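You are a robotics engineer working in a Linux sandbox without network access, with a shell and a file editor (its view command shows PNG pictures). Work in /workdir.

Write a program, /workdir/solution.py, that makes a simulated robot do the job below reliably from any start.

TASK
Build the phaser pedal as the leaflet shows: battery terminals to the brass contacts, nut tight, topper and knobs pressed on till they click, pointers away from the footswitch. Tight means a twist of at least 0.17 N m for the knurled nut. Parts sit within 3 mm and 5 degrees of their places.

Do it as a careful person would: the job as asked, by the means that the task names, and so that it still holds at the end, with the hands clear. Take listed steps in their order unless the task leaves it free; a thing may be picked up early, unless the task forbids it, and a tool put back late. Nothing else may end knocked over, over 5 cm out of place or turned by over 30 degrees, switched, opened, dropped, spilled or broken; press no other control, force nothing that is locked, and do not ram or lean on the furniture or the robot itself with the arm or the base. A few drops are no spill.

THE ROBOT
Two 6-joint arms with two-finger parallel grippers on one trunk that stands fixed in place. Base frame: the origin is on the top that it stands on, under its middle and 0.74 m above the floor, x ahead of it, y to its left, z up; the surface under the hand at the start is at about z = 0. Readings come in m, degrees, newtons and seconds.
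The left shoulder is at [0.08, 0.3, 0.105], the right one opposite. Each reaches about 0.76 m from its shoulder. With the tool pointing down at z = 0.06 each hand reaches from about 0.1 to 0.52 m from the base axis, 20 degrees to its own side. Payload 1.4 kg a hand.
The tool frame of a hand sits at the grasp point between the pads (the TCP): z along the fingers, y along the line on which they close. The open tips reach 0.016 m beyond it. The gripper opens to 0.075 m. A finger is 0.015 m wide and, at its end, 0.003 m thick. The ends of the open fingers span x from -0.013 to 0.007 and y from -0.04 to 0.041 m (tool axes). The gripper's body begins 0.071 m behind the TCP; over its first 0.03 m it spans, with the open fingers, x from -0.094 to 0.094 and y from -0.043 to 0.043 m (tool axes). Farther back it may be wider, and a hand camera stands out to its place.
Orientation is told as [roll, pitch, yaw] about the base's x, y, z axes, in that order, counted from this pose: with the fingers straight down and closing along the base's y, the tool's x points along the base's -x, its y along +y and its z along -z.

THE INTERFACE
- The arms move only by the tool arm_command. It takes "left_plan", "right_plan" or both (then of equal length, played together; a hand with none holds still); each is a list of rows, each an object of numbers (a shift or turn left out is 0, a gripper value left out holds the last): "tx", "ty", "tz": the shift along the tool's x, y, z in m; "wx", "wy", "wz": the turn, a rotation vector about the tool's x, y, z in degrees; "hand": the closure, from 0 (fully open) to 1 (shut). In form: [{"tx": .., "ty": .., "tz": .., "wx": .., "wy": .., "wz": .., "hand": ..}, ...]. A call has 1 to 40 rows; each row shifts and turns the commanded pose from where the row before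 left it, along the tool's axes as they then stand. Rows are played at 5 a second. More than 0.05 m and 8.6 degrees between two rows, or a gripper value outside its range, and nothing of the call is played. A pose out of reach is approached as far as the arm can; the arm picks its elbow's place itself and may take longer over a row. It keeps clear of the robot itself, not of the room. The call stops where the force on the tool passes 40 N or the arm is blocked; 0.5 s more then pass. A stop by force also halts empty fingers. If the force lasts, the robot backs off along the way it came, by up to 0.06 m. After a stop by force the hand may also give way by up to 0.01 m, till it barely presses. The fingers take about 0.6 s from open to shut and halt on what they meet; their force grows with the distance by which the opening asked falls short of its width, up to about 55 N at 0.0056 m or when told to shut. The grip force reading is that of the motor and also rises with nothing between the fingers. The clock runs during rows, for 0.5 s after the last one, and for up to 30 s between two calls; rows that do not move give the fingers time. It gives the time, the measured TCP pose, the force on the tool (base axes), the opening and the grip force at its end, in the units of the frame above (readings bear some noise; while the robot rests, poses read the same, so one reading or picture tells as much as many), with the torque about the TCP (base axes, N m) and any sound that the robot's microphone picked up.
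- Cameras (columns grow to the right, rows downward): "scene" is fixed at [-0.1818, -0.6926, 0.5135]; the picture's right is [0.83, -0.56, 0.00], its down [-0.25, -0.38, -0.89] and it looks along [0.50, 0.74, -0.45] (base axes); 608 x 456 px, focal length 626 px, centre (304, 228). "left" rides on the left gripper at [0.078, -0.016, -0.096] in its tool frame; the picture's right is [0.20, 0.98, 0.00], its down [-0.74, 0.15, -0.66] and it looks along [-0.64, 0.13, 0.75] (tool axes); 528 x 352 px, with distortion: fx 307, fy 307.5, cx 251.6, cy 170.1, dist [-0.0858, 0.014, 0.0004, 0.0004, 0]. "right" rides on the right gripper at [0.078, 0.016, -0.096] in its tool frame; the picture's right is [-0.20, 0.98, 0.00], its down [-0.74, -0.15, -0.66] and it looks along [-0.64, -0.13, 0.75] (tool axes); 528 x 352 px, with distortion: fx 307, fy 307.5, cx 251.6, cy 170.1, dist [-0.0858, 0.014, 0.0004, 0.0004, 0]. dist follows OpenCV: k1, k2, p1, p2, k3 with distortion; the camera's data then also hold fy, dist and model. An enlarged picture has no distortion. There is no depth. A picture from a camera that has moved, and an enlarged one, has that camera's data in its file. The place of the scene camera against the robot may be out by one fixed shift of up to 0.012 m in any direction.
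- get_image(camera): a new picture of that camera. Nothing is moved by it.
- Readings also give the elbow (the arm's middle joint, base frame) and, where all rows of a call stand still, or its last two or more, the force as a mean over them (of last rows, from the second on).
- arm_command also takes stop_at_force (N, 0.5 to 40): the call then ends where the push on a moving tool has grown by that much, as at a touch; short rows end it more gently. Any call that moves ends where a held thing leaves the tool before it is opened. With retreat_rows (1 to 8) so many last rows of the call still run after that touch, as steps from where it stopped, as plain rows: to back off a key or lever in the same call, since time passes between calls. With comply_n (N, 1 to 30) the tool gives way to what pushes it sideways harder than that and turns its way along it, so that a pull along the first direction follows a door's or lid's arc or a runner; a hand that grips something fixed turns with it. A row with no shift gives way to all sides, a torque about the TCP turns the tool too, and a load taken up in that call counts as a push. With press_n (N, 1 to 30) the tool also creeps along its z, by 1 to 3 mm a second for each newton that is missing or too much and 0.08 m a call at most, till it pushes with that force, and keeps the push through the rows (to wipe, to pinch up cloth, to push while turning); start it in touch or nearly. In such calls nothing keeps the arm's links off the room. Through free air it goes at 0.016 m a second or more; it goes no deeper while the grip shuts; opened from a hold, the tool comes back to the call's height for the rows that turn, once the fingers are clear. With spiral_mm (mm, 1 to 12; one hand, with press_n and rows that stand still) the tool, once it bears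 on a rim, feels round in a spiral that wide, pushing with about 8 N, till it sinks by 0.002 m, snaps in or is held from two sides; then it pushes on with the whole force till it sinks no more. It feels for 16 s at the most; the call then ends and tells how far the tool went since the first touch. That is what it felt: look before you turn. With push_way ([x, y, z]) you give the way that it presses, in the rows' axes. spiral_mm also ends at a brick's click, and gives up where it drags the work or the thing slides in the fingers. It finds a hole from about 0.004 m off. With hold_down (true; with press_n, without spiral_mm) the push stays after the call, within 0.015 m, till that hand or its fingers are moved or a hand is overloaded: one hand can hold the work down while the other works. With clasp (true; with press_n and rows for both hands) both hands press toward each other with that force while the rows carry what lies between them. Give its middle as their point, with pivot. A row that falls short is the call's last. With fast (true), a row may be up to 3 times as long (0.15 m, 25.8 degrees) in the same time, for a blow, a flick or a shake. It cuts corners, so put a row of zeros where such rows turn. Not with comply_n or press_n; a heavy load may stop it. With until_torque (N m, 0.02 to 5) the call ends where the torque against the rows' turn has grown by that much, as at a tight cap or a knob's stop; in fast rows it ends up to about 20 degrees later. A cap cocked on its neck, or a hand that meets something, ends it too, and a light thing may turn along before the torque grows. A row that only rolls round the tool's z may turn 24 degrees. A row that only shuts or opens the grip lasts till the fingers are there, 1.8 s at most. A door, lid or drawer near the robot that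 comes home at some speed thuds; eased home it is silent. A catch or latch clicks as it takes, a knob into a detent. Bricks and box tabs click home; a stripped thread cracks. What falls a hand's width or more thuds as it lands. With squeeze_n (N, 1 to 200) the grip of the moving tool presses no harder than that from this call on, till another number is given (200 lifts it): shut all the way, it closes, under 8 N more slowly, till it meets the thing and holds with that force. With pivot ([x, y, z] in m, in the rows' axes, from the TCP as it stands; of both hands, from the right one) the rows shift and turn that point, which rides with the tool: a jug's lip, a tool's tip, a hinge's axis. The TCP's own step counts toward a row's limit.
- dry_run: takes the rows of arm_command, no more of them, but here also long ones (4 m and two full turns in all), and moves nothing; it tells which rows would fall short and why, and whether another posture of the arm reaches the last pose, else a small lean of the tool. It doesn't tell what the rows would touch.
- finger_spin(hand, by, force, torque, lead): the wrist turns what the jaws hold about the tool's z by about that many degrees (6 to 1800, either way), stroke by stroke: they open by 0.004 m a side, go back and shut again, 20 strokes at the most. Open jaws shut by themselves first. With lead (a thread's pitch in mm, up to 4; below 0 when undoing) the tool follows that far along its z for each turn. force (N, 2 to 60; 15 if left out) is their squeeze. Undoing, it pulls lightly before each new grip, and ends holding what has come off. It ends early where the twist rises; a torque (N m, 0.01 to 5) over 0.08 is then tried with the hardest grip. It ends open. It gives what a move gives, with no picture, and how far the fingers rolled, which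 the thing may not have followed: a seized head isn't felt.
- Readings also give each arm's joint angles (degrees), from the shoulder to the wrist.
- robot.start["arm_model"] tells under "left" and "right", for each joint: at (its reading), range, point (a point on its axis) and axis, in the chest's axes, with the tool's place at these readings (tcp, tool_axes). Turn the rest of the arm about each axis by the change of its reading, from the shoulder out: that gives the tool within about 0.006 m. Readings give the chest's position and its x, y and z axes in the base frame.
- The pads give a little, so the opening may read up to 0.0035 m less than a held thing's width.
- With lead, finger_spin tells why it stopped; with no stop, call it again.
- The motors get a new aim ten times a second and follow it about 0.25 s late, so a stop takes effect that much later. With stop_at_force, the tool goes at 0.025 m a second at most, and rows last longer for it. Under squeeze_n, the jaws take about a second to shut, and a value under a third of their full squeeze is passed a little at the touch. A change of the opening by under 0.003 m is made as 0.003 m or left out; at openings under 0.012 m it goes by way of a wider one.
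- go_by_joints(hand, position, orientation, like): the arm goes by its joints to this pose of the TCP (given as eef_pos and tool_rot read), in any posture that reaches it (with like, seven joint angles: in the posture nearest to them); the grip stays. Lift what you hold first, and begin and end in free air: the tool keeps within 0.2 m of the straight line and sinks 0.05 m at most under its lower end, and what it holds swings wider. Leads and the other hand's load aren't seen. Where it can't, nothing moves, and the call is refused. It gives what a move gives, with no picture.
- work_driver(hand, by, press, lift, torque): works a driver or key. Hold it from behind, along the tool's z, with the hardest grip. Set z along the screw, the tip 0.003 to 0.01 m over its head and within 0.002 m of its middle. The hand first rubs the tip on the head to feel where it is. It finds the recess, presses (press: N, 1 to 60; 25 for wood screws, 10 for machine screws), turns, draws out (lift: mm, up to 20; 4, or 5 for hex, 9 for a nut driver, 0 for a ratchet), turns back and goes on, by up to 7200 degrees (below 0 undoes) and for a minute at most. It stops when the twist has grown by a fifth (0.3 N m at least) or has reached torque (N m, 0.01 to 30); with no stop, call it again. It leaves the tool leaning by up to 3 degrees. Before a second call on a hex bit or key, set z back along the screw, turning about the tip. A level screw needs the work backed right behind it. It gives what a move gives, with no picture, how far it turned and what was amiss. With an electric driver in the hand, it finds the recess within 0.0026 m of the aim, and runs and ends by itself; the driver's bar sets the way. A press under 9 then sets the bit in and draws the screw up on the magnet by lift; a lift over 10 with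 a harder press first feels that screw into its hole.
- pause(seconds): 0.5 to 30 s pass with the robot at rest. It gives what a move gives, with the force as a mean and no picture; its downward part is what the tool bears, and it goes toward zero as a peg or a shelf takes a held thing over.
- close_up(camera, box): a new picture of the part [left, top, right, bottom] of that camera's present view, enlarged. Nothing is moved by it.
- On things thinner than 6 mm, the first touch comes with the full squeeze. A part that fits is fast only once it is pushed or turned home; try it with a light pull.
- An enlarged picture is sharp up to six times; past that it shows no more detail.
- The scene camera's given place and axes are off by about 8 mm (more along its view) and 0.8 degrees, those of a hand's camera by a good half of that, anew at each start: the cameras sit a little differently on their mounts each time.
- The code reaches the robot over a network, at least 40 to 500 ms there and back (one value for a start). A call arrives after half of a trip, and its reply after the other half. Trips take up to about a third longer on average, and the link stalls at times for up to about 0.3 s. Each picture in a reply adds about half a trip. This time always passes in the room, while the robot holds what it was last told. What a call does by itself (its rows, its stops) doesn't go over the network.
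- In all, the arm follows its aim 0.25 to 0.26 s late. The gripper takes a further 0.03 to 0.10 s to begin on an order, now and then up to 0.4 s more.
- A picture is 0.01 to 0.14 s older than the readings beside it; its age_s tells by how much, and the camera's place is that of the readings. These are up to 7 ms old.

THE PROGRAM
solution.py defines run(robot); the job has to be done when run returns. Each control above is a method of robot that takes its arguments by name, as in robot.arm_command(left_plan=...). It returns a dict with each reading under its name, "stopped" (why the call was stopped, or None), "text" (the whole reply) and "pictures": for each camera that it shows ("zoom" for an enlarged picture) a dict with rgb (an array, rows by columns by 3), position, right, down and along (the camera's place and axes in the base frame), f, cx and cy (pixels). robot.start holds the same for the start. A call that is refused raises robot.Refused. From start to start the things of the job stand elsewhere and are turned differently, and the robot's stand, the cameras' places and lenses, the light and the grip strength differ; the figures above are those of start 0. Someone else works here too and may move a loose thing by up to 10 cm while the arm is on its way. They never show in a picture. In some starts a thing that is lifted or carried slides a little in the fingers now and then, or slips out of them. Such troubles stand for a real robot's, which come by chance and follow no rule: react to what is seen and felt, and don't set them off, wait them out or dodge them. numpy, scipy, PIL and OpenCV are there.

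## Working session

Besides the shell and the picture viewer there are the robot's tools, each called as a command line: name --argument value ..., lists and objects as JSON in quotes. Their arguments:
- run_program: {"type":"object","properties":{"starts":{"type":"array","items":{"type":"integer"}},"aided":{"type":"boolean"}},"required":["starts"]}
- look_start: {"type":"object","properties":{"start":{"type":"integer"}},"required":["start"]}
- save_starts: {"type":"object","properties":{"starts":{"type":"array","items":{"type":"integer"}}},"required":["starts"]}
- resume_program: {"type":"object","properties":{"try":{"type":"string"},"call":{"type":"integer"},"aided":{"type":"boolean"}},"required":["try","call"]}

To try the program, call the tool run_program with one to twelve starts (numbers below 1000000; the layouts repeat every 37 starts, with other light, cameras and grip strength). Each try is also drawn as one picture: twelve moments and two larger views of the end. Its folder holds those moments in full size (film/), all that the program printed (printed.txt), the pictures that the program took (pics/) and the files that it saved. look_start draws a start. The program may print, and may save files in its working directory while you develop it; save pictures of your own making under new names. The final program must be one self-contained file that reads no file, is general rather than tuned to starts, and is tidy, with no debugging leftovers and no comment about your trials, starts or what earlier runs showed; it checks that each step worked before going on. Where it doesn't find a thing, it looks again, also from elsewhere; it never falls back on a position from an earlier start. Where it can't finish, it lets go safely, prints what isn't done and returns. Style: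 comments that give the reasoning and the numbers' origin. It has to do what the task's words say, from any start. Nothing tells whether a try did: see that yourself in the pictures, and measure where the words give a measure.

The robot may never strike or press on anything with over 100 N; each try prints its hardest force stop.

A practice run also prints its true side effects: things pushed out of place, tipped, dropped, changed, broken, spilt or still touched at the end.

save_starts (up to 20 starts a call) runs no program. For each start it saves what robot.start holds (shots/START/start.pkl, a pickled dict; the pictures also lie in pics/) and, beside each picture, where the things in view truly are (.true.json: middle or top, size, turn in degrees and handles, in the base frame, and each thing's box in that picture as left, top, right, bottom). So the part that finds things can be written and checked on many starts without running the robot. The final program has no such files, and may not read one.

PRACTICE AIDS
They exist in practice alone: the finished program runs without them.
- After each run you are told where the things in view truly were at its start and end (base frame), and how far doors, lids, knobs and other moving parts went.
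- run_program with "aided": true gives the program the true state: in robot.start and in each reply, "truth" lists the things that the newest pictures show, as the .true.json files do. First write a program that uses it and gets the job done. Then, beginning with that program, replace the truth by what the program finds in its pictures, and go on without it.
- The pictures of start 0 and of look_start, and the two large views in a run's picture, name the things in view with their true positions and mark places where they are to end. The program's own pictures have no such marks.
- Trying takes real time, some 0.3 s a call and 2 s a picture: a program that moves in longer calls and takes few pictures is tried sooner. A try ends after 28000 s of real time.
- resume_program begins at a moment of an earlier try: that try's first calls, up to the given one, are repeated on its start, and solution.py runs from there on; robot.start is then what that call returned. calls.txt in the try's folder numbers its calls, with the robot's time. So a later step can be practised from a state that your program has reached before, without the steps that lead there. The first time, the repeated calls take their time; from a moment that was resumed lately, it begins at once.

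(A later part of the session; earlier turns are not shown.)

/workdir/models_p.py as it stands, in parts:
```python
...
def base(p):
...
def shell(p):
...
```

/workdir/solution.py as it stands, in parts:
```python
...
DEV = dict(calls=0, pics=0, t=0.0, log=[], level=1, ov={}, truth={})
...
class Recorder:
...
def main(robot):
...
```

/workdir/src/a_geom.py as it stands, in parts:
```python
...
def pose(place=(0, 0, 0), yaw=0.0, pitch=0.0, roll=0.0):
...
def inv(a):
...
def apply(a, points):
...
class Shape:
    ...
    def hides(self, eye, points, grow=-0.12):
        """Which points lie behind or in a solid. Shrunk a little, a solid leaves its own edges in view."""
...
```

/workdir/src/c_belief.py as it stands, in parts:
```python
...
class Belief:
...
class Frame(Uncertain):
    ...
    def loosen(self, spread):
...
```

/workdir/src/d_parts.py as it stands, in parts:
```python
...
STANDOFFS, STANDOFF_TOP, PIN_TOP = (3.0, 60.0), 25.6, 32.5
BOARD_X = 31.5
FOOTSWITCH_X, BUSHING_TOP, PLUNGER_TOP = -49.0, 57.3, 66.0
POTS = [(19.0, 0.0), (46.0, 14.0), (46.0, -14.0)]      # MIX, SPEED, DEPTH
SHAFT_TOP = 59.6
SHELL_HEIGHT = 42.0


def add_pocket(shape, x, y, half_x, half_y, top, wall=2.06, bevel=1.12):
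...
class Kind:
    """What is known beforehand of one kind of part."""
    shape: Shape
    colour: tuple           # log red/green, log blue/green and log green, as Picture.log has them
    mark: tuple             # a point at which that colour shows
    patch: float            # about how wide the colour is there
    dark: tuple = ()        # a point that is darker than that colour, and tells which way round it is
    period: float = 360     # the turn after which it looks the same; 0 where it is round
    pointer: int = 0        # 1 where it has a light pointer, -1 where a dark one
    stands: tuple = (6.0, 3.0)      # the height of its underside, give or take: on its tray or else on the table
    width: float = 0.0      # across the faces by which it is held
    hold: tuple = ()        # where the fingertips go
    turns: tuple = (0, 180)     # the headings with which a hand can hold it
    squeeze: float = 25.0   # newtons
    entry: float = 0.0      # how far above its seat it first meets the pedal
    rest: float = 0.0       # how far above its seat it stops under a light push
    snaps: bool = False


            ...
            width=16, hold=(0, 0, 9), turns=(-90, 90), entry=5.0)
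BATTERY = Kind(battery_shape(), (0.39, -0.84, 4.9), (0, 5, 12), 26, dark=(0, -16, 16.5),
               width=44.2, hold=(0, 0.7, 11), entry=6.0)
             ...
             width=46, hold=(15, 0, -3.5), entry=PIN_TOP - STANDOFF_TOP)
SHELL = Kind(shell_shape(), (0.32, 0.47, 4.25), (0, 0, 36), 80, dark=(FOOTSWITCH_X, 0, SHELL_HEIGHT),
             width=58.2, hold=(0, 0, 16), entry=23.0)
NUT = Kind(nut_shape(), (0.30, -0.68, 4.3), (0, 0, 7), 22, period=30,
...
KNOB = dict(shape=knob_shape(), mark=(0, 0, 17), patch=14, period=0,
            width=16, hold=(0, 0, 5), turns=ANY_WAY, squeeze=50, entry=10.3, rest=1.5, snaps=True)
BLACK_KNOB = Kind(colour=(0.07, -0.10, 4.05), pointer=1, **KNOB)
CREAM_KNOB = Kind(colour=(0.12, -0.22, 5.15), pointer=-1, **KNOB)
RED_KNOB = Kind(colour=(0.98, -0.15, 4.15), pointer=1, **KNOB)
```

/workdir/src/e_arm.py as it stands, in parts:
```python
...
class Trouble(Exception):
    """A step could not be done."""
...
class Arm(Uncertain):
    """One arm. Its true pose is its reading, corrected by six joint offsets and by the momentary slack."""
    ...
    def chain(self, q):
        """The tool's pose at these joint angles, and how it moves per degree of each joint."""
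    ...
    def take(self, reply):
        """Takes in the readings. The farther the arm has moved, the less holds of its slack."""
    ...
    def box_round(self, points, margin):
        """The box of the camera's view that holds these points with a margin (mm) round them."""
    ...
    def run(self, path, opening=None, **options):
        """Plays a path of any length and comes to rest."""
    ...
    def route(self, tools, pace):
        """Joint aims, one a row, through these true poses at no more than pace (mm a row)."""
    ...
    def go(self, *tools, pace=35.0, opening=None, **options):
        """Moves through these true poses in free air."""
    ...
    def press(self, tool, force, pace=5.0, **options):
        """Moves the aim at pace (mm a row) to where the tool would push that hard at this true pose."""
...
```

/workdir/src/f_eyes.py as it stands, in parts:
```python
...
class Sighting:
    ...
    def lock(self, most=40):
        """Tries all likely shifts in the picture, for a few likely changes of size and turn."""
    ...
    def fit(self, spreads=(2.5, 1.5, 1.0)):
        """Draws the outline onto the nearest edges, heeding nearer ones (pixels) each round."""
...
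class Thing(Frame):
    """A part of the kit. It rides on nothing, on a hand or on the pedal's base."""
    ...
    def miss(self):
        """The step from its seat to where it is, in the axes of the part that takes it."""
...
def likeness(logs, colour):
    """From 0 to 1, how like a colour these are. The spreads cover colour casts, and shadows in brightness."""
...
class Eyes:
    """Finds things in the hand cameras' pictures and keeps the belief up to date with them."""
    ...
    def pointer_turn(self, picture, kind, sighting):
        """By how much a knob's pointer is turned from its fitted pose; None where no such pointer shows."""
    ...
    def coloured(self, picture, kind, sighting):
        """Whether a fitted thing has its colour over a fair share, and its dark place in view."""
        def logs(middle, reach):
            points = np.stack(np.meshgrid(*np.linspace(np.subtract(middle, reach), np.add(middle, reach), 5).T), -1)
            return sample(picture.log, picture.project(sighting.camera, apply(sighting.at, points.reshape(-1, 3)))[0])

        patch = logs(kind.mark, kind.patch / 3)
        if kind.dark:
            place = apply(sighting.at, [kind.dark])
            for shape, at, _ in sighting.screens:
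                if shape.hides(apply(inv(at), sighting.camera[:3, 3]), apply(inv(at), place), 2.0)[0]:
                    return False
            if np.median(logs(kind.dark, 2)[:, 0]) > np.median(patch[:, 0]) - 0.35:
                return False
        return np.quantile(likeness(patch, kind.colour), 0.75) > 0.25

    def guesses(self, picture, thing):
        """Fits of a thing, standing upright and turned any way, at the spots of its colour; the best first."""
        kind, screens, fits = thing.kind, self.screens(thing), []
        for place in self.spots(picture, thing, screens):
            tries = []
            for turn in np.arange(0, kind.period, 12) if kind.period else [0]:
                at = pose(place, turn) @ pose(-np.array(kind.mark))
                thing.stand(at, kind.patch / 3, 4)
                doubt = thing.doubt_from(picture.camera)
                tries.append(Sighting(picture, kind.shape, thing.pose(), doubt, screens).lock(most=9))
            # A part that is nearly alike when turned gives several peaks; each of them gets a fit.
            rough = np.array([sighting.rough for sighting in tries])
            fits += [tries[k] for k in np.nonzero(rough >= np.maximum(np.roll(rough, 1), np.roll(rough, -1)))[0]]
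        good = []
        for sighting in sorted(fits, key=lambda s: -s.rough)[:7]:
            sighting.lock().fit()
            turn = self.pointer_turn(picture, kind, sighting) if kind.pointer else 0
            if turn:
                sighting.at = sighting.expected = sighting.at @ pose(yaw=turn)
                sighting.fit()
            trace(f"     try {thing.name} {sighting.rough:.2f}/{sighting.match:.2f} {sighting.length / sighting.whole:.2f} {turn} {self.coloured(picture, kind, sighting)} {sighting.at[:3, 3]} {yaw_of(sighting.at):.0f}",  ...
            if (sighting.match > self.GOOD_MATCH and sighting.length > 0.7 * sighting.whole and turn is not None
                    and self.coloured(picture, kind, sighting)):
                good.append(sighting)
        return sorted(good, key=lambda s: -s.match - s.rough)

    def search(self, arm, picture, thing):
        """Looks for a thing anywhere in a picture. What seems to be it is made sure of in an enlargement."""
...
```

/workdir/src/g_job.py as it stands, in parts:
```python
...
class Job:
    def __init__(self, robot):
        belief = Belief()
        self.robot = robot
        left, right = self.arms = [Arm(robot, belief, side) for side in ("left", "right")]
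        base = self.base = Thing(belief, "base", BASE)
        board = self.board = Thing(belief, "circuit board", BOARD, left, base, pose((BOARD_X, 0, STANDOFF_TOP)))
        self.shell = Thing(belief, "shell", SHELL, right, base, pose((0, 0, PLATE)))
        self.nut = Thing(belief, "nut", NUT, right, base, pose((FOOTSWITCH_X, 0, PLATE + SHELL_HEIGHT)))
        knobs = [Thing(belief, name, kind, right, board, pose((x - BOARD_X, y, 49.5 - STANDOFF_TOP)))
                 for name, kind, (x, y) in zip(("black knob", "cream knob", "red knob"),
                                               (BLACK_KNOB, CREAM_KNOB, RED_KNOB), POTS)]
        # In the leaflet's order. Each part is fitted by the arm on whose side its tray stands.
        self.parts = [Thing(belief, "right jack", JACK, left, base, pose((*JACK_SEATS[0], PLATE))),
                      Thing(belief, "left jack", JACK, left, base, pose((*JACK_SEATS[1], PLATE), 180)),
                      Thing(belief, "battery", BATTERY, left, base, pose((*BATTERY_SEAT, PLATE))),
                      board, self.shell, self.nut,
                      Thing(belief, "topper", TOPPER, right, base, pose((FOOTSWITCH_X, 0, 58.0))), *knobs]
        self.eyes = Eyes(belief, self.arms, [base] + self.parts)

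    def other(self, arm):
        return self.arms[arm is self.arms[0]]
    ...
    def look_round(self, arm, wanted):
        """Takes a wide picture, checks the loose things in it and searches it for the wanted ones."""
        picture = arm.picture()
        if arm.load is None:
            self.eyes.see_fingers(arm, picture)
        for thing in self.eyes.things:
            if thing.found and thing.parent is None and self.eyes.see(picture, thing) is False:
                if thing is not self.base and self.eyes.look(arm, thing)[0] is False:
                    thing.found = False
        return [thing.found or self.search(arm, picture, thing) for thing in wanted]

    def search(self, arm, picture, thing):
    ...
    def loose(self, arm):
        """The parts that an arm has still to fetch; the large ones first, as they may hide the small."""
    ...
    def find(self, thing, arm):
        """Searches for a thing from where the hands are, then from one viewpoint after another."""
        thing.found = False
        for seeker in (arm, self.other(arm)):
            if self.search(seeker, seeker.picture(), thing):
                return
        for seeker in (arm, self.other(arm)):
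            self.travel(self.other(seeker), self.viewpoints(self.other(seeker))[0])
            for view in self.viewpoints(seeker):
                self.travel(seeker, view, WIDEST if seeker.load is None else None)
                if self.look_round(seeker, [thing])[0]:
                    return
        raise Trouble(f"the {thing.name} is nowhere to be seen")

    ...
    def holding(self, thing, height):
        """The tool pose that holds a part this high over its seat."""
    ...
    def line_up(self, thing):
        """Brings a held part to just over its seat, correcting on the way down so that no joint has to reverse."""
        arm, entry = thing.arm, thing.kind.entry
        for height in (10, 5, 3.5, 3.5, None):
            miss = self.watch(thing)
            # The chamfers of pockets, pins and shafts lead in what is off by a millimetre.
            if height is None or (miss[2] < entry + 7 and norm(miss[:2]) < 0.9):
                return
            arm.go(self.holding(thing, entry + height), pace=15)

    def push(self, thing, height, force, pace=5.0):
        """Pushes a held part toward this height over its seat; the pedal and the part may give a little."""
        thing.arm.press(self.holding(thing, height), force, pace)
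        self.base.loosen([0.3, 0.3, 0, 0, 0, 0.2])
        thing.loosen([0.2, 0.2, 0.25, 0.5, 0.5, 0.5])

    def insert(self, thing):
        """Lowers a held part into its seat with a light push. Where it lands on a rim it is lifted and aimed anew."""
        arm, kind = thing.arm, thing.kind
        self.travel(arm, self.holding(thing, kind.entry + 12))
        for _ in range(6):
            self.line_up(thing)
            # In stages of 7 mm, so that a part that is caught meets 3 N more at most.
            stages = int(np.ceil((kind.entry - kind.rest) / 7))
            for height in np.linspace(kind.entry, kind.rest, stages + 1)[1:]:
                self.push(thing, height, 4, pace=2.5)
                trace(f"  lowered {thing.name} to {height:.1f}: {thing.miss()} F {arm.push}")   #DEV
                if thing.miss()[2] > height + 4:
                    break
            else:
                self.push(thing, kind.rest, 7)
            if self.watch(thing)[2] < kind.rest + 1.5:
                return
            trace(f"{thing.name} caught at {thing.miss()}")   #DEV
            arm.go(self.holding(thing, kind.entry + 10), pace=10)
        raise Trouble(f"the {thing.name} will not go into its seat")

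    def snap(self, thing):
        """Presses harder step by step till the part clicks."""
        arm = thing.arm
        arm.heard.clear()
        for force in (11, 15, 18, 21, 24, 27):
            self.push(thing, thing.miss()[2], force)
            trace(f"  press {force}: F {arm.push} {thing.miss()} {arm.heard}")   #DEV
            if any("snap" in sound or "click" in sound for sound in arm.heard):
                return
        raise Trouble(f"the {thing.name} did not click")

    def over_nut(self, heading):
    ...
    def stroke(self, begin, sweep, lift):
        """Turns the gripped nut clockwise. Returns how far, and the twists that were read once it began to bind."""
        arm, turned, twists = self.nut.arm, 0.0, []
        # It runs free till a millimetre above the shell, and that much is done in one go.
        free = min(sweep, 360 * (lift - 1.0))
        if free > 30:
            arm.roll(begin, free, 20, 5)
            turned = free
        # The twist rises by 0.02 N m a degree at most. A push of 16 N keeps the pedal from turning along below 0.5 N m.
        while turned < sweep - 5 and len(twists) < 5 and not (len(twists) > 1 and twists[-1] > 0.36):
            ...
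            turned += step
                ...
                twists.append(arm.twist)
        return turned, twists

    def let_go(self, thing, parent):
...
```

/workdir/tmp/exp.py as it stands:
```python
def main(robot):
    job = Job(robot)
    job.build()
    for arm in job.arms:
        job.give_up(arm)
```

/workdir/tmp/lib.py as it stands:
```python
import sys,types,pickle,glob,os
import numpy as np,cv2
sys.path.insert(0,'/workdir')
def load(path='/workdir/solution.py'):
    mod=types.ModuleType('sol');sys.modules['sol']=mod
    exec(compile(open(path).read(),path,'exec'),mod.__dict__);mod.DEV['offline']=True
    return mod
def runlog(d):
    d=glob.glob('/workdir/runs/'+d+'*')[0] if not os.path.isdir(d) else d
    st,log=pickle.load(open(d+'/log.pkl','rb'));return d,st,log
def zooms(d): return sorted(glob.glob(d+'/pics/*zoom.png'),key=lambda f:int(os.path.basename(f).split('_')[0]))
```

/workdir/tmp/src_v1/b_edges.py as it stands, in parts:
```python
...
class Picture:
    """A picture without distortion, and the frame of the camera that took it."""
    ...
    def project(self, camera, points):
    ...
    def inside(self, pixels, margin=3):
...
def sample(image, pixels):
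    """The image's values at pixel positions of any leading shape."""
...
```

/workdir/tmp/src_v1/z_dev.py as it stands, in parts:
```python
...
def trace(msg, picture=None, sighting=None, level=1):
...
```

```bash
cd /workdir; cat > tmp/t6.py <<'EOF'
import sys;sys.path.insert(0,'tmp')
from lib import *
S=load()
for run,a,b in(('029_start4',340,368),('029_start5',340,356),('024_start1',1,22)):
    d,st,log=runlog(run);C=[e for e in log if e[0]=='call']
    if 'arm_model' not in st: st=runlog('014_start1')[1]
    class Rb: start=st
    arm=S.Arm(Rb,S.Belief(),'right');o=[]
    for i in range(a-1,b):
        r=C[i][3]
        if C[i][1]!='close_up':
            arm.take(r);J=arm.chain(arm.q)[1][:,5];F=np.array(r['right_force']);M=np.array(r['right_moment'])
            o.append((M[2],-(np.degrees(J[:3])/1000@F+J[3:]@M)))
    print(run);print(np.array(o).T)
EOF
python3 tmp/t6.py
```

```text
029_start4
[[ 0.12  0.07  0.03  0.09  0.02  0.06  0.07  0.08  0.03  0.01  0.02  0.03  0.03 -0.01 -0.01  0.06  0.12  0.09  0.08  0.06  0.09  0.05  0.09  0.44  0.35  0.39  0.13]
 [ 0.27  0.1  -0.08  0.08  0.01  0.02  0.01 -0.04 -0.01 -0.09 -0.12 -0.02  0.02  0.05  0.02  0.01  0.03  0.04  0.03 -0.01  0.03  0.05  0.1   0.5   0.35  0.34  0.05]]
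029_start5
[[-0.01  0.01 -0.05 -0.01  0.08  0.05  0.02  0.1   0.08  0.08  0.02  0.08  0.3   0.68  0.02]
 [-0.08 -0.03 -0.05  0.1   0.04  0.11 -0.02  0.04  0.09  0.05 -0.04  0.18  0.23  0.79  0.06]]Traceback (most recent call last):
  File "/workdir/tmp/t6.py", line 8, in <module>
    arm=S.Arm(Rb,S.Belief(),'right');o=[]
  File "/workdir/solution.py", line 629, in __init__
    self.lens = start["pictures"][side]
                ~~~~~~~~~~~~~~~~~^^^^^^
KeyError: 'right'
```

```bash
cd /workdir/tmp; python3 ov.py 029_start4 1,5,7,8,14,15 3 500; grep -n "found\|fingers" ../runs/029_start4/trace.txt | head -20 | cut -c1-120
```

```text
1:  2   3.2    fingers left 0.82 s1 [ 0.93 -1.07 -1.85 -0.06 -0.01 -0.28]
2:  3   3.2    found battery l2 0.58/0.78 at [348.89 237.06   6.12] 0.4
3:  4   3.2    found right jack l3 0.49/0.73 at [287.79 281.49   5.5 ] 0.9
4:  5   3.2    found left jack l4 0.50/0.74 at [232.42 280.     6.17] 1.0
5:  7  13.9    fingers left 0.75 s1 [ 1.17 -0.88 -1.8  -0.   -0.14 -0.24]
6:  8  13.9    found base l6 0.43/0.72 at [316.4  -20.3    1.53] -2.6
7: 10  21.2    fingers left 0.80 s4 [ 0.94 -1.24 -2.   -0.05 -0.03 -0.37]
11: 12  26.2    fingers right 0.79 s3 [ 2.38 -1.55 -5.91 -0.34 -0.08  0.38]
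13: 13  26.2    found nut r9 0.56/0.82 at [ 243.53 -219.5     4.87] -2.6
14: 14  26.2    found topper r10 0.63/0.86 at [ 270.22 -264.74    6.46] -3.1
15: 15  26.2    found black knob r11 0.54/0.79 at [ 362.86 -225.81    5.99] -3.0
16: 16  26.2    found cream knob r12 0.52/0.77 at [ 302.59 -222.59    6.47] -3.0
17: 17  26.2    found red knob r13 0.54/0.81 at [ 330.7  -268.15    5.88] -3.2
18: 19  36.0    fingers right 0.81 s3 [ 2.55 -1.9  -6.   -0.45 -0.11  0.32]
26: 22  44.7    fingers left 0.76 s23 [ 0.81 -1.09 -1.82  0.06 -0.09 -0.41]
85: 58 100.0    fingers left 0.80 s23 [ 0.7  -1.53 -2.02 -0.24  0.02 -0.36]
133: 89 148.4    fingers left 0.77 s14 [ 0.71 -1.31 -2.1  -0.15  0.06 -0.31]
189:129 202.6    fingers left 0.82 s5 [ 0.94 -1.46 -1.95 -0.21 -0.09 -0.34]
191:131 206.8    fingers left 0.78 s10 [ 1.02 -1.37 -1.93 -0.2  -0.12 -0.3 ]
194:133 211.3    fingers left 0.78 s3 [ 0.99 -1.42 -1.89 -0.19 -0.12 -0.34]
```

View /workdir/tmp/a.png

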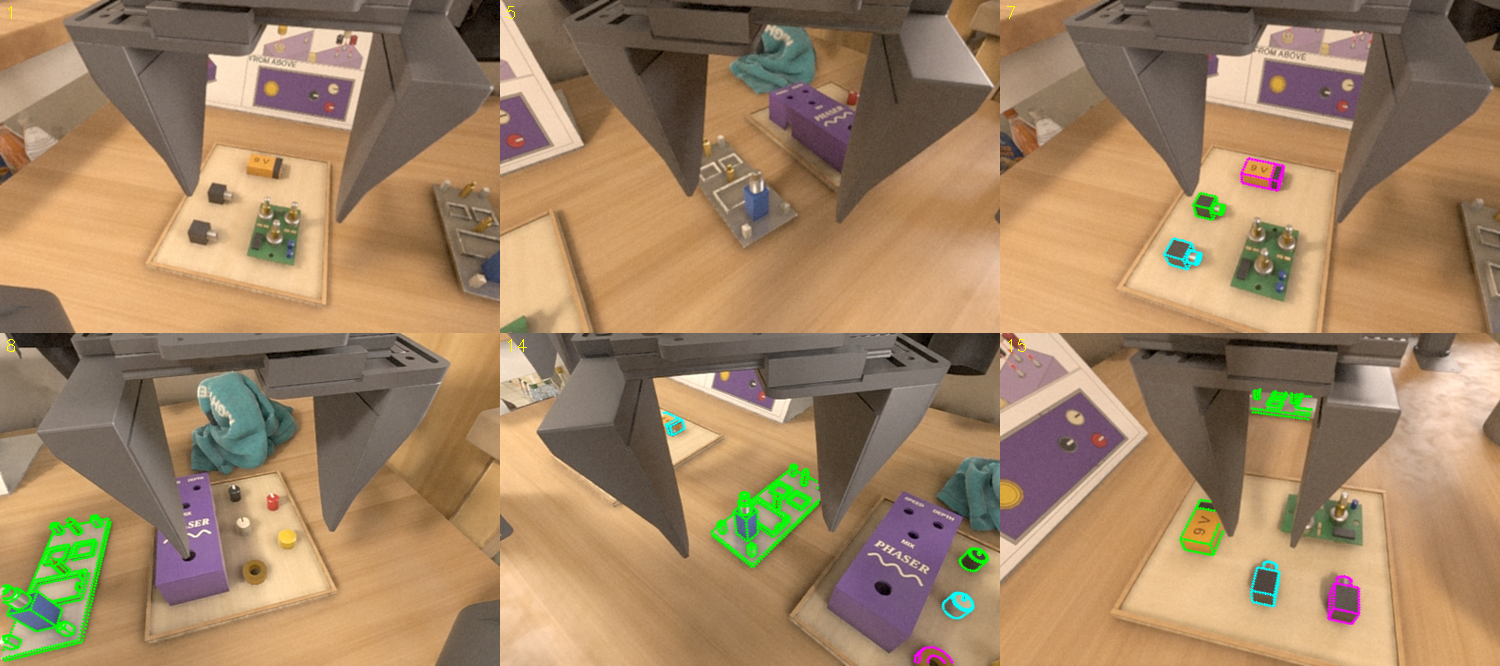

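```bash
cd /workdir/tmp; cat > replay.py <<'EOF'
"""replay.py RUN LEVEL MAXCALL: runs the present solution.py on a run's recorded replies (the calls are not compared)"""
from lib import *
class Done(BaseException): pass
def player(run,maxcall=10**9):
    d,st,log=runlog(run);C=[e for e in log if e[0]=='call'];Z=zooms(d)
    class P:
        start=st;Refused=KeyError;i=0;z=0
        def nxt(s,name):
            while s.i<len(C) and C[s.i][1]!=name and name!='close_up': s.z+=C[s.i][1]=='close_up';s.i+=1
            if s.i>=min(len(C),maxcall) or C[s.i][1]!=name: raise Done
            r=dict(C[s.i][3]);s.i+=1;return r
        def arm_command(s,**k): return s.nxt('arm_command')
        def close_up(s,**k):
            r=s.nxt('close_up');r['pictures']={'zoom':dict(r['zoom'],rgb=cv2.imread(Z[s.z])[...,::-1])};s.z+=1;return r
    return P()
if __name__=='__main__':
    S=load();S.DEV['level']=int(sys.argv[2])
    try: S.main(S.Recorder(player(sys.argv[1],int(sys.argv[3]))))
    except Done: pass
EOF
python3 replay.py 029_start4 2 20 | grep -i "board\|shell" | cut -c1-150;  python3 replay.py 029_start5 2 20 | grep -i "cream\|shell" | cut -c1-150
```

```text
  2   3.2      try circuit board 0.39/0.73 1.00 0 False [239.63 213.02   9.73] 0
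  2   3.2      try circuit board 0.27/0.45 1.00 0 True [222.31 212.94  22.82] -93
  2   3.2      try circuit board 0.33/0.55 1.00 0 False [240.08 213.05   9.99] -180
  2   3.2      try circuit board 0.27/0.43 1.00 0 True [232.15 211.46  -1.93] 74
  2   3.2      try circuit board 0.25/0.46 1.00 0 True [236.66 202.9    5.43] -55
  2   3.2      try circuit board 0.25/0.40 1.00 0 False [234.84 193.39  16.23] -135
  8  13.9      try circuit board 0.16/0.26 0.61 0 False [279.89 164.13  11.39] -171
  8  13.9      try circuit board 0.16/0.30 0.43 0 False [275.32 166.7    3.94] 10
  8  13.9      try circuit board 0.15/0.34 0.19 0 True [294.55 193.18   2.92] 60
  8  13.9      try circuit board 0.12/0.24 0.35 0 True [265.78 172.55  37.86] 141
  8  13.9      try circuit board 0.13/0.32 0.26 0 True [284.77 197.21  -2.89] -46
  8  13.9      try circuit board 0.15/0.53 0.13 0 True [278.95 198.36   8.98] -120
  8  13.9      try circuit board 0.14/0.33 0.47 0 False [276.26 169.22   5.7 ] -89
 10  21.2      try circuit board 0.43/0.71 1.00 0 False [258.82 192.55  15.04] -1
 10  21.2      try circuit board 0.43/0.71 1.00 0 False [258.8  192.54  15.07] -1
 10  21.2      try circuit board 0.31/0.54 1.00 0 False [258.49 192.56  16.32] 179
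 10  21.2      try circuit board 0.23/0.40 1.00 0 False [285.78 190.15  -1.64] 68
 10  21.2      try circuit board 0.26/0.34 1.00 0 True [243.72 192.68  10.92] -86
 10  21.2      try circuit board 0.27/0.51 1.00 0 False [272.41 199.17   2.93] -121
 10  21.2      try circuit board 0.29/0.42 1.00 0 True [245.08 190.68  23.96] 88
 12  26.2      try shell 0.39/0.69 0.84 0 False [ 276.88 -163.71   20.17] -3
 12  26.2      try shell 0.38/0.68 0.84 0 False [ 277.14 -163.59   19.38] 177
 12  26.2      try shell 0.39/0.74 0.84 0 False [ 305.04 -164.26    6.75] 177
 12  26.2      try shell 0.45/0.86 0.80 0 False [ 305.21 -164.25    6.41] -3
 12  26.2      try shell 0.26/0.45 0.95 0 False [ 234.36 -202.68   10.52] 85
 12  26.2      try shell 0.25/0.45 0.99 0 False [ 221.98 -197.32   10.82] -89
 12  26.2      try shell 0.17/0.44 0.84 0 False [ 402.38 -214.37   15.94] 99
 19  36.0      try shell 0.36/0.52 0.87 0 True [ 271.83 -162.21    5.66] 176
 19  36.0      try shell 0.33/0.53 0.87 0 False [ 272.23 -162.22    5.86] -4
 19  36.0      try shell 0.30/0.70 1.00 0 False [ 305.32 -164.68    5.54] 176
 19  36.0      try shell 0.31/0.50 1.00 0 False [ 362.58 -169.07    5.46] -5
 19  36.0      try shell 0.26/0.40 0.73 0 False [ 350.82 -200.      6.49] 98
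 19  36.0      try shell 0.24/0.56 0.61 0 False [ 260.46 -204.05    2.8 ] 86
 19  36.0      try shell 0.23/0.40 0.74 0 False [ 354.96 -198.11   -3.85] 79
 13  27.8      try shell 0.41/0.69 0.80 0 False [ 261.71 -149.98   18.18] 5
 13  27.8      try shell 0.41/0.67 0.83 0 False [ 261.95 -149.86   17.88] -175
 13  27.8      try shell 0.24/0.40 0.63 0 False [ 339.95 -185.06    5.57] 74
 13  27.8      try shell 0.26/0.41 0.70 0 False [ 343.05 -186.59    2.14] -106
 13  27.8      try shell 0.44/0.79 0.76 0 False [ 291.18 -147.11    3.06] -176
 13  27.8      try shell 0.21/0.37 0.65 0 False [ 349.65 -190.56    0.95] 120
 13  27.8      try shell 0.25/0.51 1.00 0 False [ 202.99 -192.3     8.8 ] -86
 16  27.8      try cream knob 0.36/0.51 0.61 None True [183.59 -59.87   4.62] 0
 16  27.8      try cream knob 0.37/0.64 1.00 -113.09584567496788 False [ 220.26 -207.26   26.05] -97
 16  27.8      try cream knob 0.31/0.84 1.00 None False [ 329.24 -248.73    2.91] -0
 16  27.8      try cream knob 0.38/0.65 0.87 162.41664962673914 False [ 234.08 -215.93    0.01] 167
 16  27.8      try cream knob 0.25/0.54 1.00 -97.07328570131267 False [ 214.65 -206.49   29.29] -96
 16  27.8      try cream knob 0.28/0.57 1.00 -85.36198792222532 False [ 220.22 -206.53   17.33] -109
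 16  27.8      try cream knob 0.27/0.87 0.22 None True [ 355.39 -202.33    3.73] 1
 20  35.3      try shell 0.38/0.59 0.90 0 False [ 273.63 -150.43    5.97] 4
 20  35.3      try shell 0.37/0.54 0.90 0 False [ 273.6  -150.46    5.95] -176
 20  35.3      try shell 0.33/0.46 0.89 0 False [ 365.54 -143.27    5.37] 4
 20  35.3      try shell 0.29/0.56 0.84 0 False [ 377.   -141.29    2.14] -175
 20  35.3      try shell 0.20/0.37 0.72 0 False [ 338.35 -158.85    8.85] -102
 20  35.3      try shell 0.24/0.34 0.69 0 False [ 344.28 -157.3     7.56] 73
 20  35.3      try shell 0.24/0.37 0.71 0 False [ 340.67 -178.59    2.76] 108
 20  35.3      try cream knob 0.31/0.00 0.00 None True [ 354.49 -204.46    1.81] 3
 20  35.3      try cream knob 0.29/0.00 0.00 None True [ 352.16 -204.01    3.65] 4
 20  35.3      try cream knob 0.26/0.71 0.11 -72.23437092923646 True [ 212.88 -189.36    5.08] -72
 20  35.3      try cream knob 0.19/0.31 0.84 None True [ 275.24 -239.32    3.26] 4
 20  35.3      try cream knob 0.23/0.38 1.00 None True [ 190.43 -115.49   11.4 ] 9
 20  35.3      try cream knob 0.25/0.42 0.95 None True [193.59 160.75   6.07] 2
 20  35.3      try cream knob 0.21/0.40 1.00 None True [ 302.47 -195.76    0.86] 3
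```

```bash
cd /workdir; python3 - <<'EOF'
def sub(path, old, new, count=1):
    s=open(path).read()
    assert s.count(old)>=1,(path,old)
    open(path,'w').write(s.replace(old,new,count))
sub('src/d_parts.py','''    dark: tuple = ()        # a point that is darker than that colour, and tells which way round it is''',
'''    dark: tuple = ()        # points that are darker than that colour, and tell which way round it is''')
sub('src/d_parts.py','dark=(0, -16, 16.5)','dark=((0, -16, 16.5),)')
sub('src/d_parts.py','''80, dark=(FOOTSWITCH_X, 0, SHELL_HEIGHT),
''','''80,
             dark=tuple((x, y, SHELL_HEIGHT) for x, y in POTS + [(FOOTSWITCH_X, 0)]),
''')
sub('src/d_parts.py','entry=10.3, rest=1.5','entry=10.8, rest=1.0')
sub('src/g_job.py','49.5 - STANDOFF_TOP','KNOB_FOOT - STANDOFF_TOP')
sub('src/g_job.py','0, 58.0)','0, TOPPER_FOOT)')
sub('src/d_parts.py','SHELL_HEIGHT = 42.0\n','SHELL_HEIGHT = 42.0\nTOPPER_FOOT, KNOB_FOOT = 57.9, 48.9             # where these sit once they have clicked\n')
sub('src/f_eyes.py','''        """Whether a fitted thing has its colour over a fair share, and its dark place in view."""''',
'''        """Whether a fitted thing has its colour over a fair share, and is dark where it should be."""''')
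sub('src/f_eyes.py','''        if kind.dark:
            place = apply(sighting.at, [kind.dark])
            for shape, at, _ in sighting.screens:
                if shape.hides(apply(inv(at), sighting.camera[:3, 3]), apply(inv(at), place), 2.0)[0]:
                    return False
            if np.median(logs(kind.dark, 2)[:, 0]) > np.median(patch[:, 0]) - 0.35:
                return False
        return np.quantile(likeness(patch, kind.colour), 0.75) > 0.25
''','''        like = likeness(patch, kind.colour)
        if kind.dark:
            places = apply(sighting.at, kind.dark)
            shown = picture.inside(picture.project(sighting.camera, places)[0])
            for shape, at, _ in sighting.screens:
                shown &= ~shape.hides(apply(inv(at), sighting.camera[:3, 3]), apply(inv(at), places), 2.0)
            reds = [np.median(logs(place, 1.5)[:, 0]) for place in np.array(kind.dark)[shown]]
            if not reds or np.median(reds) > np.average(patch[:, 0], weights=like + 1e-9) - 0.3:
                return False
        trace(f"       colour {np.quantile(like, [0.75, 0.85, 0.95])} {np.median(patch[np.argsort(-like)[:20]] @ np.array([[1, 0, 0], [-1, -1, 1], [0, 1, 0]]), 0)}", level=3)  #DEV
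        return np.quantile(like, 0.85) > 0.25
''')
sub('src/f_eyes.py','''        for sighting in sorted(fits, key=lambda s: -s.rough)[:7]:
            sighting.lock().fit()
            turn = self.pointer_turn(picture, kind, sighting) if kind.pointer else 0
''','''        for sighting in sorted(fits, key=lambda s: -s.rough)[:7 if kind.period else 12]:
            sighting.lock().fit()
            turn = self.pointer_turn(picture, kind, sighting) if kind.pointer else 0
            if kind.dark and not self.coloured(picture, kind, sighting):
                turn = 180
''')
sub('src/g_job.py','''                self.push(thing, height, 4, pace=2.5)
''','''                arm.run(arm.route([self.holding(thing, height)], 2.5))
''')
sub('src/g_job.py','''                self.push(thing, kind.rest, 7)
            if self.watch''','''                self.push(thing, kind.rest, 6)
            self.unsettle(thing)
            if self.watch''')
sub('src/g_job.py','''    def push(self, thing, height, force, pace=5.0):
        """Pushes a held part toward this height over its seat; the pedal and the part may give a little."""
        thing.arm.press(self.holding(thing, height), force, pace)
        self.base.loosen([0.3, 0.3, 0, 0, 0, 0.2])
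        thing.loosen([0.2, 0.2, 0.25, 0.5, 0.5, 0.5])
''','''    def unsettle(self, thing):
        """After a push, the pedal and the part in the fingers may have given; board and shell have some play, too."""
        for each in (self.base, self.board, self.shell):
            if each is self.base or each.done:
                each.loosen([0.4, 0.4, 0, 0, 0, 0.3])
        thing.loosen([0.3, 0.3, 0.4, 0.7, 0.7, 0.7])
''')
sub('src/g_job.py','self.push(thing, kind.rest, 6)','arm.press(self.holding(thing, kind.rest), 6)')
sub('src/g_job.py','''        for force in (11, 15, 18, 21, 24, 27):
            self.push(thing, thing.miss()[2], force)
''','''        for force in (12, 16, 19, 22, 25):
            arm.press(self.holding(thing, thing.miss()[2]), force)
''')
sub('src/g_job.py','''                return
        raise Trouble(f"the {thing.name} did not click")''','''                return self.unsettle(thing)
        raise Trouble(f"the {thing.name} did not click")''')
sub('src/g_job.py','for height in (10, 5, 3.5, 3.5, None):','for height in (13, 6, 4, 3.5, 3.5, None):')
sub('src/g_job.py','''        # It runs free till a millimetre above the shell, and that much is done in one go.
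        free = min(sweep, 360 * (lift - 1.0))
''','''        # It runs free for six turns, till it is seen on the shell. What surely is free is done in one go.
        free = min(sweep, 5.5 * 360 - self.turned, 360 * (lift - 0.4))
''')
sub('src/g_job.py','''        return turned, twists
''','''        self.turned += turned
        return turned, twists
''')
sub('src/g_job.py','''        self.eyes = Eyes(belief, self.arms, [base] + self.parts)
''','''        self.eyes = Eyes(belief, self.arms, [base] + self.parts)
        self.turned = 0.0       # how far the nut has been turned down
''')
sub('src/g_job.py','''        return [thing.found or self.search(arm, picture, thing) for thing in wanted]
''','''        missing = [thing for thing in wanted if not (thing.found or self.search(arm, picture, thing))]
        # A small pale part may be lost in the wide view; it is sought again in an enlargement round its neighbours.
        small = [thing for thing in missing if thing.kind.patch < 20 and thing.arm is arm]
        places = np.array([thing.pose()[:3, 3] for thing in self.loose(arm) if thing.found])
        if small and len(places) and picture.inside(picture.project(arm.camera.pose(), places)[0]).all():
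            picture = arm.picture(arm.box_round(places, 45))
            for thing in small:
                self.search(arm, picture, thing)
''')
sub('src/g_job.py','''                if self.look_round(seeker, [thing])[0]:
                    return''','''                self.look_round(seeker, [thing])
                if thing.found:
                    return''')
sub('src/g_job.py','''        knobs = [Thing(belief, name, kind, right, board, pose((x - BOARD_X, y, KNOB_FOOT - STANDOFF_TOP)))
                 for name, kind, (x, y) in zip(("black knob", "cream knob", "red knob"),
                                               (BLACK_KNOB, CREAM_KNOB, RED_KNOB), POTS)]''','''        knobs = [Thing(belief, name, kind, right, board, pose((x - BOARD_X, y, KNOB_FOOT - STANDOFF_TOP)))
                 for name, kind, (x, y) in zip(("black knob", "red knob", "cream knob"),
                                               (BLACK_KNOB, RED_KNOB, CREAM_KNOB), POTS)]''')
sub('src/d_parts.py','POTS = [(19.0, 0.0), (46.0, 14.0), (46.0, -14.0)]      # MIX, SPEED, DEPTH','POTS = [(19.0, 0.0), (46.0, -14.0), (46.0, 14.0)]      # MIX, DEPTH, SPEED')
EOF
python3 build.py tmp/exp.py; cd tmp; python3 replay.py 029_start4 3 4 | grep -A1 -i "colour" | head -20| cut -c1-150
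```

```text
  2   3.2        colour [0.11 0.42 0.64] [-0.26 -0.46  4.63]
  2   3.2      try circuit board 0.41/0.73 1.00 0 True [239.58 213.02   9.79] 0
  2   3.2        colour [0.11 0.42 0.64] [-0.26 -0.46  4.63]
  2   3.2        colour [0.2  0.52 0.71] [-0.27 -0.47  4.67]
  2   3.2      try circuit board 0.34/0.47 1.00 0 True [235.78 212.94  11.04] 179
  2   3.2        colour [0.41 0.6  0.68] [-0.27 -0.45  4.64]
  2   3.2      try circuit board 0.28/0.53 1.00 0 True [227.8  200.88  12.77] -91
  2   3.2        colour [0.39 0.6  0.7 ] [-0.28 -0.46  4.7 ]
  2   3.2      try circuit board 0.27/0.39 1.00 0 True [216.04 206.04  30.82] 75
  2   3.2        colour [0.42 0.56 0.72] [-0.29 -0.47  4.82]
  2   3.2      try circuit board 0.26/0.38 1.00 0 True [215.15 217.07  14.67] -55
  2   3.2        colour [0.44 0.57 0.7 ] [-0.28 -0.48  4.8 ]
  2   3.2      try circuit board 0.21/0.35 1.00 0 True [225.63 223.21   4.58] 121
  2   3.2        colour [0.01 0.1  0.53] [-0.21 -0.43  4.58]
  2   3.2      try circuit board 0.21/0.38 1.00 0 False [225.47 191.46  27.42] -133
  3   3.2        colour [0.84 0.85 0.87] [ 0.45 -0.85  5.  ]
  3   3.2        colour [0.84 0.85 0.87] [ 0.45 -0.85  5.  ]
  3   3.2      try battery 0.49/0.77 1.00 0 True [340.31 244.96  -5.48] 1
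  3   3.2        colour [0.84 0.85 0.87] [ 0.45 -0.85  5.  ]
  3   3.2      try battery 0.45/0.61 1.00 180 False [334.81 253.18   1.2 ] 0
```

```bash
cd /workdir/tmp; cat > t7.py <<'EOF'
from lib import *
S=load()
out={}
for k in sorted(map(int,os.listdir('/workdir/shots'))):
    st=pickle.load(open(f'/workdir/shots/{k}/start.pkl','rb'))
    class Rb: start=st
    row=[]
    for side in('left','right'):
        a=S.Arm(Rb,S.Belief(),side);p=S.Picture(st['pictures'][side],a.camera)
        pts=np.array([[x,s*(37.5+y),z] for s in(-1,1) for x,y,z in((0,1,5),(-5,1,-5),(-10,1,-15),(0,1,-15),(-15,1,-25),(0,1,-25))])
        L=S.sample(p.log,p.project(a.camera.local,pts)[0]);v=np.median(np.c_[L[:,0]-L[:,1],L[:,2]-L[:,1],L[:,1]],0);row+=list(v)
    out[k]=row;print(k,np.array(row))
print(np.mean(list(out.values()),0),np.std(list(out.values()),0))
EOF
python3 t7.py
```

```text
0 [ 0.09 -0.09  4.42  0.08 -0.11  4.36]
1 [ 0.14 -0.15  4.48  0.07 -0.1   4.4 ]
2 [ 0.11 -0.15  4.36  0.09 -0.18  4.4 ]
3 [ 0.05 -0.08  4.43  0.07 -0.1   4.58]
4 [ 0.17 -0.15  4.55  0.09 -0.12  4.5 ]
5 [ 0.08 -0.04  4.39  0.04 -0.11  4.42]
6 [ 0.05 -0.08  4.37  0.04 -0.08  4.38]
7 [ 0.11 -0.11  4.33  0.06 -0.09  4.53]
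8 [ 0.09 -0.12  4.32  0.09 -0.14  4.35]
9 [ 0.09 -0.11  4.31  0.06 -0.1   4.27]
10 [ 0.13 -0.13  4.32  0.11 -0.11  4.23]
11 [ 0.08 -0.09  4.34  0.07 -0.08  4.33]
12 [ 0.08 -0.01  4.33  0.01 -0.05  4.52]
13 [ 0.08 -0.06  4.45  0.06 -0.05  4.48]
14 [ 0.15 -0.11  4.45  0.14 -0.14  4.46]
15 [ 0.11 -0.09  4.33  0.12 -0.08  4.44]
16 [ 0.11 -0.14  4.43  0.07 -0.11  4.29]
17 [ 0.06 -0.07  4.53  0.12 -0.14  4.49]
18 [ 0.08 -0.09  4.38  0.06 -0.11  4.33]
19 [ 0.09 -0.11  4.34  0.08 -0.09  4.34]
[ 0.1  -0.1   4.39  0.07 -0.1   4.4 ] [0.03 0.04 0.07 0.03 0.03 0.09]
```

```bash
cd /workdir; ls; wc -l src/*.py tmp/exp.py build.py; cat build.py; cat tmp/exp.py
```

```text
ba0.py
build.py
fitgeo.py
lib0.py
models_p.py
mont.py
pics
runs
shots
solution.py
src
start0
tmp
  174 src/a_geom.py
  125 src/b_edges.py
  101 src/c_belief.py
  180 src/d_parts.py
  254 src/e_arm.py
  302 src/f_eyes.py
  414 src/g_job.py
  102 src/z_dev.py
    5 tmp/exp.py
   11 build.py
 1668 total
import re,sys,glob
"""build.py EXP  -> dev build;  build.py final -> the finished program"""
final=sys.argv[1]=='final'
files=sorted(glob.glob('/workdir/src/[a-y]_*.py'))+([] if final else ['/workdir/src/z_dev.py',sys.argv[1]])
out=''
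for f in files:
    s=open(f).read()
    s=re.sub(r'^from [a-z]_\w+ import \*\n','',s,flags=re.M)
    if final: s=re.sub(r'^.*#DEV\n','',s,flags=re.M)
    out+=s.strip('\n')+'\n\n\n'
open(sys.argv[2] if len(sys.argv)>2 else '/workdir/solution.py','w').write(out.rstrip('\n')+'\n')
def main(robot):
    job = Job(robot)
    job.build()
    for arm in job.arms:
        job.give_up(arm)
```

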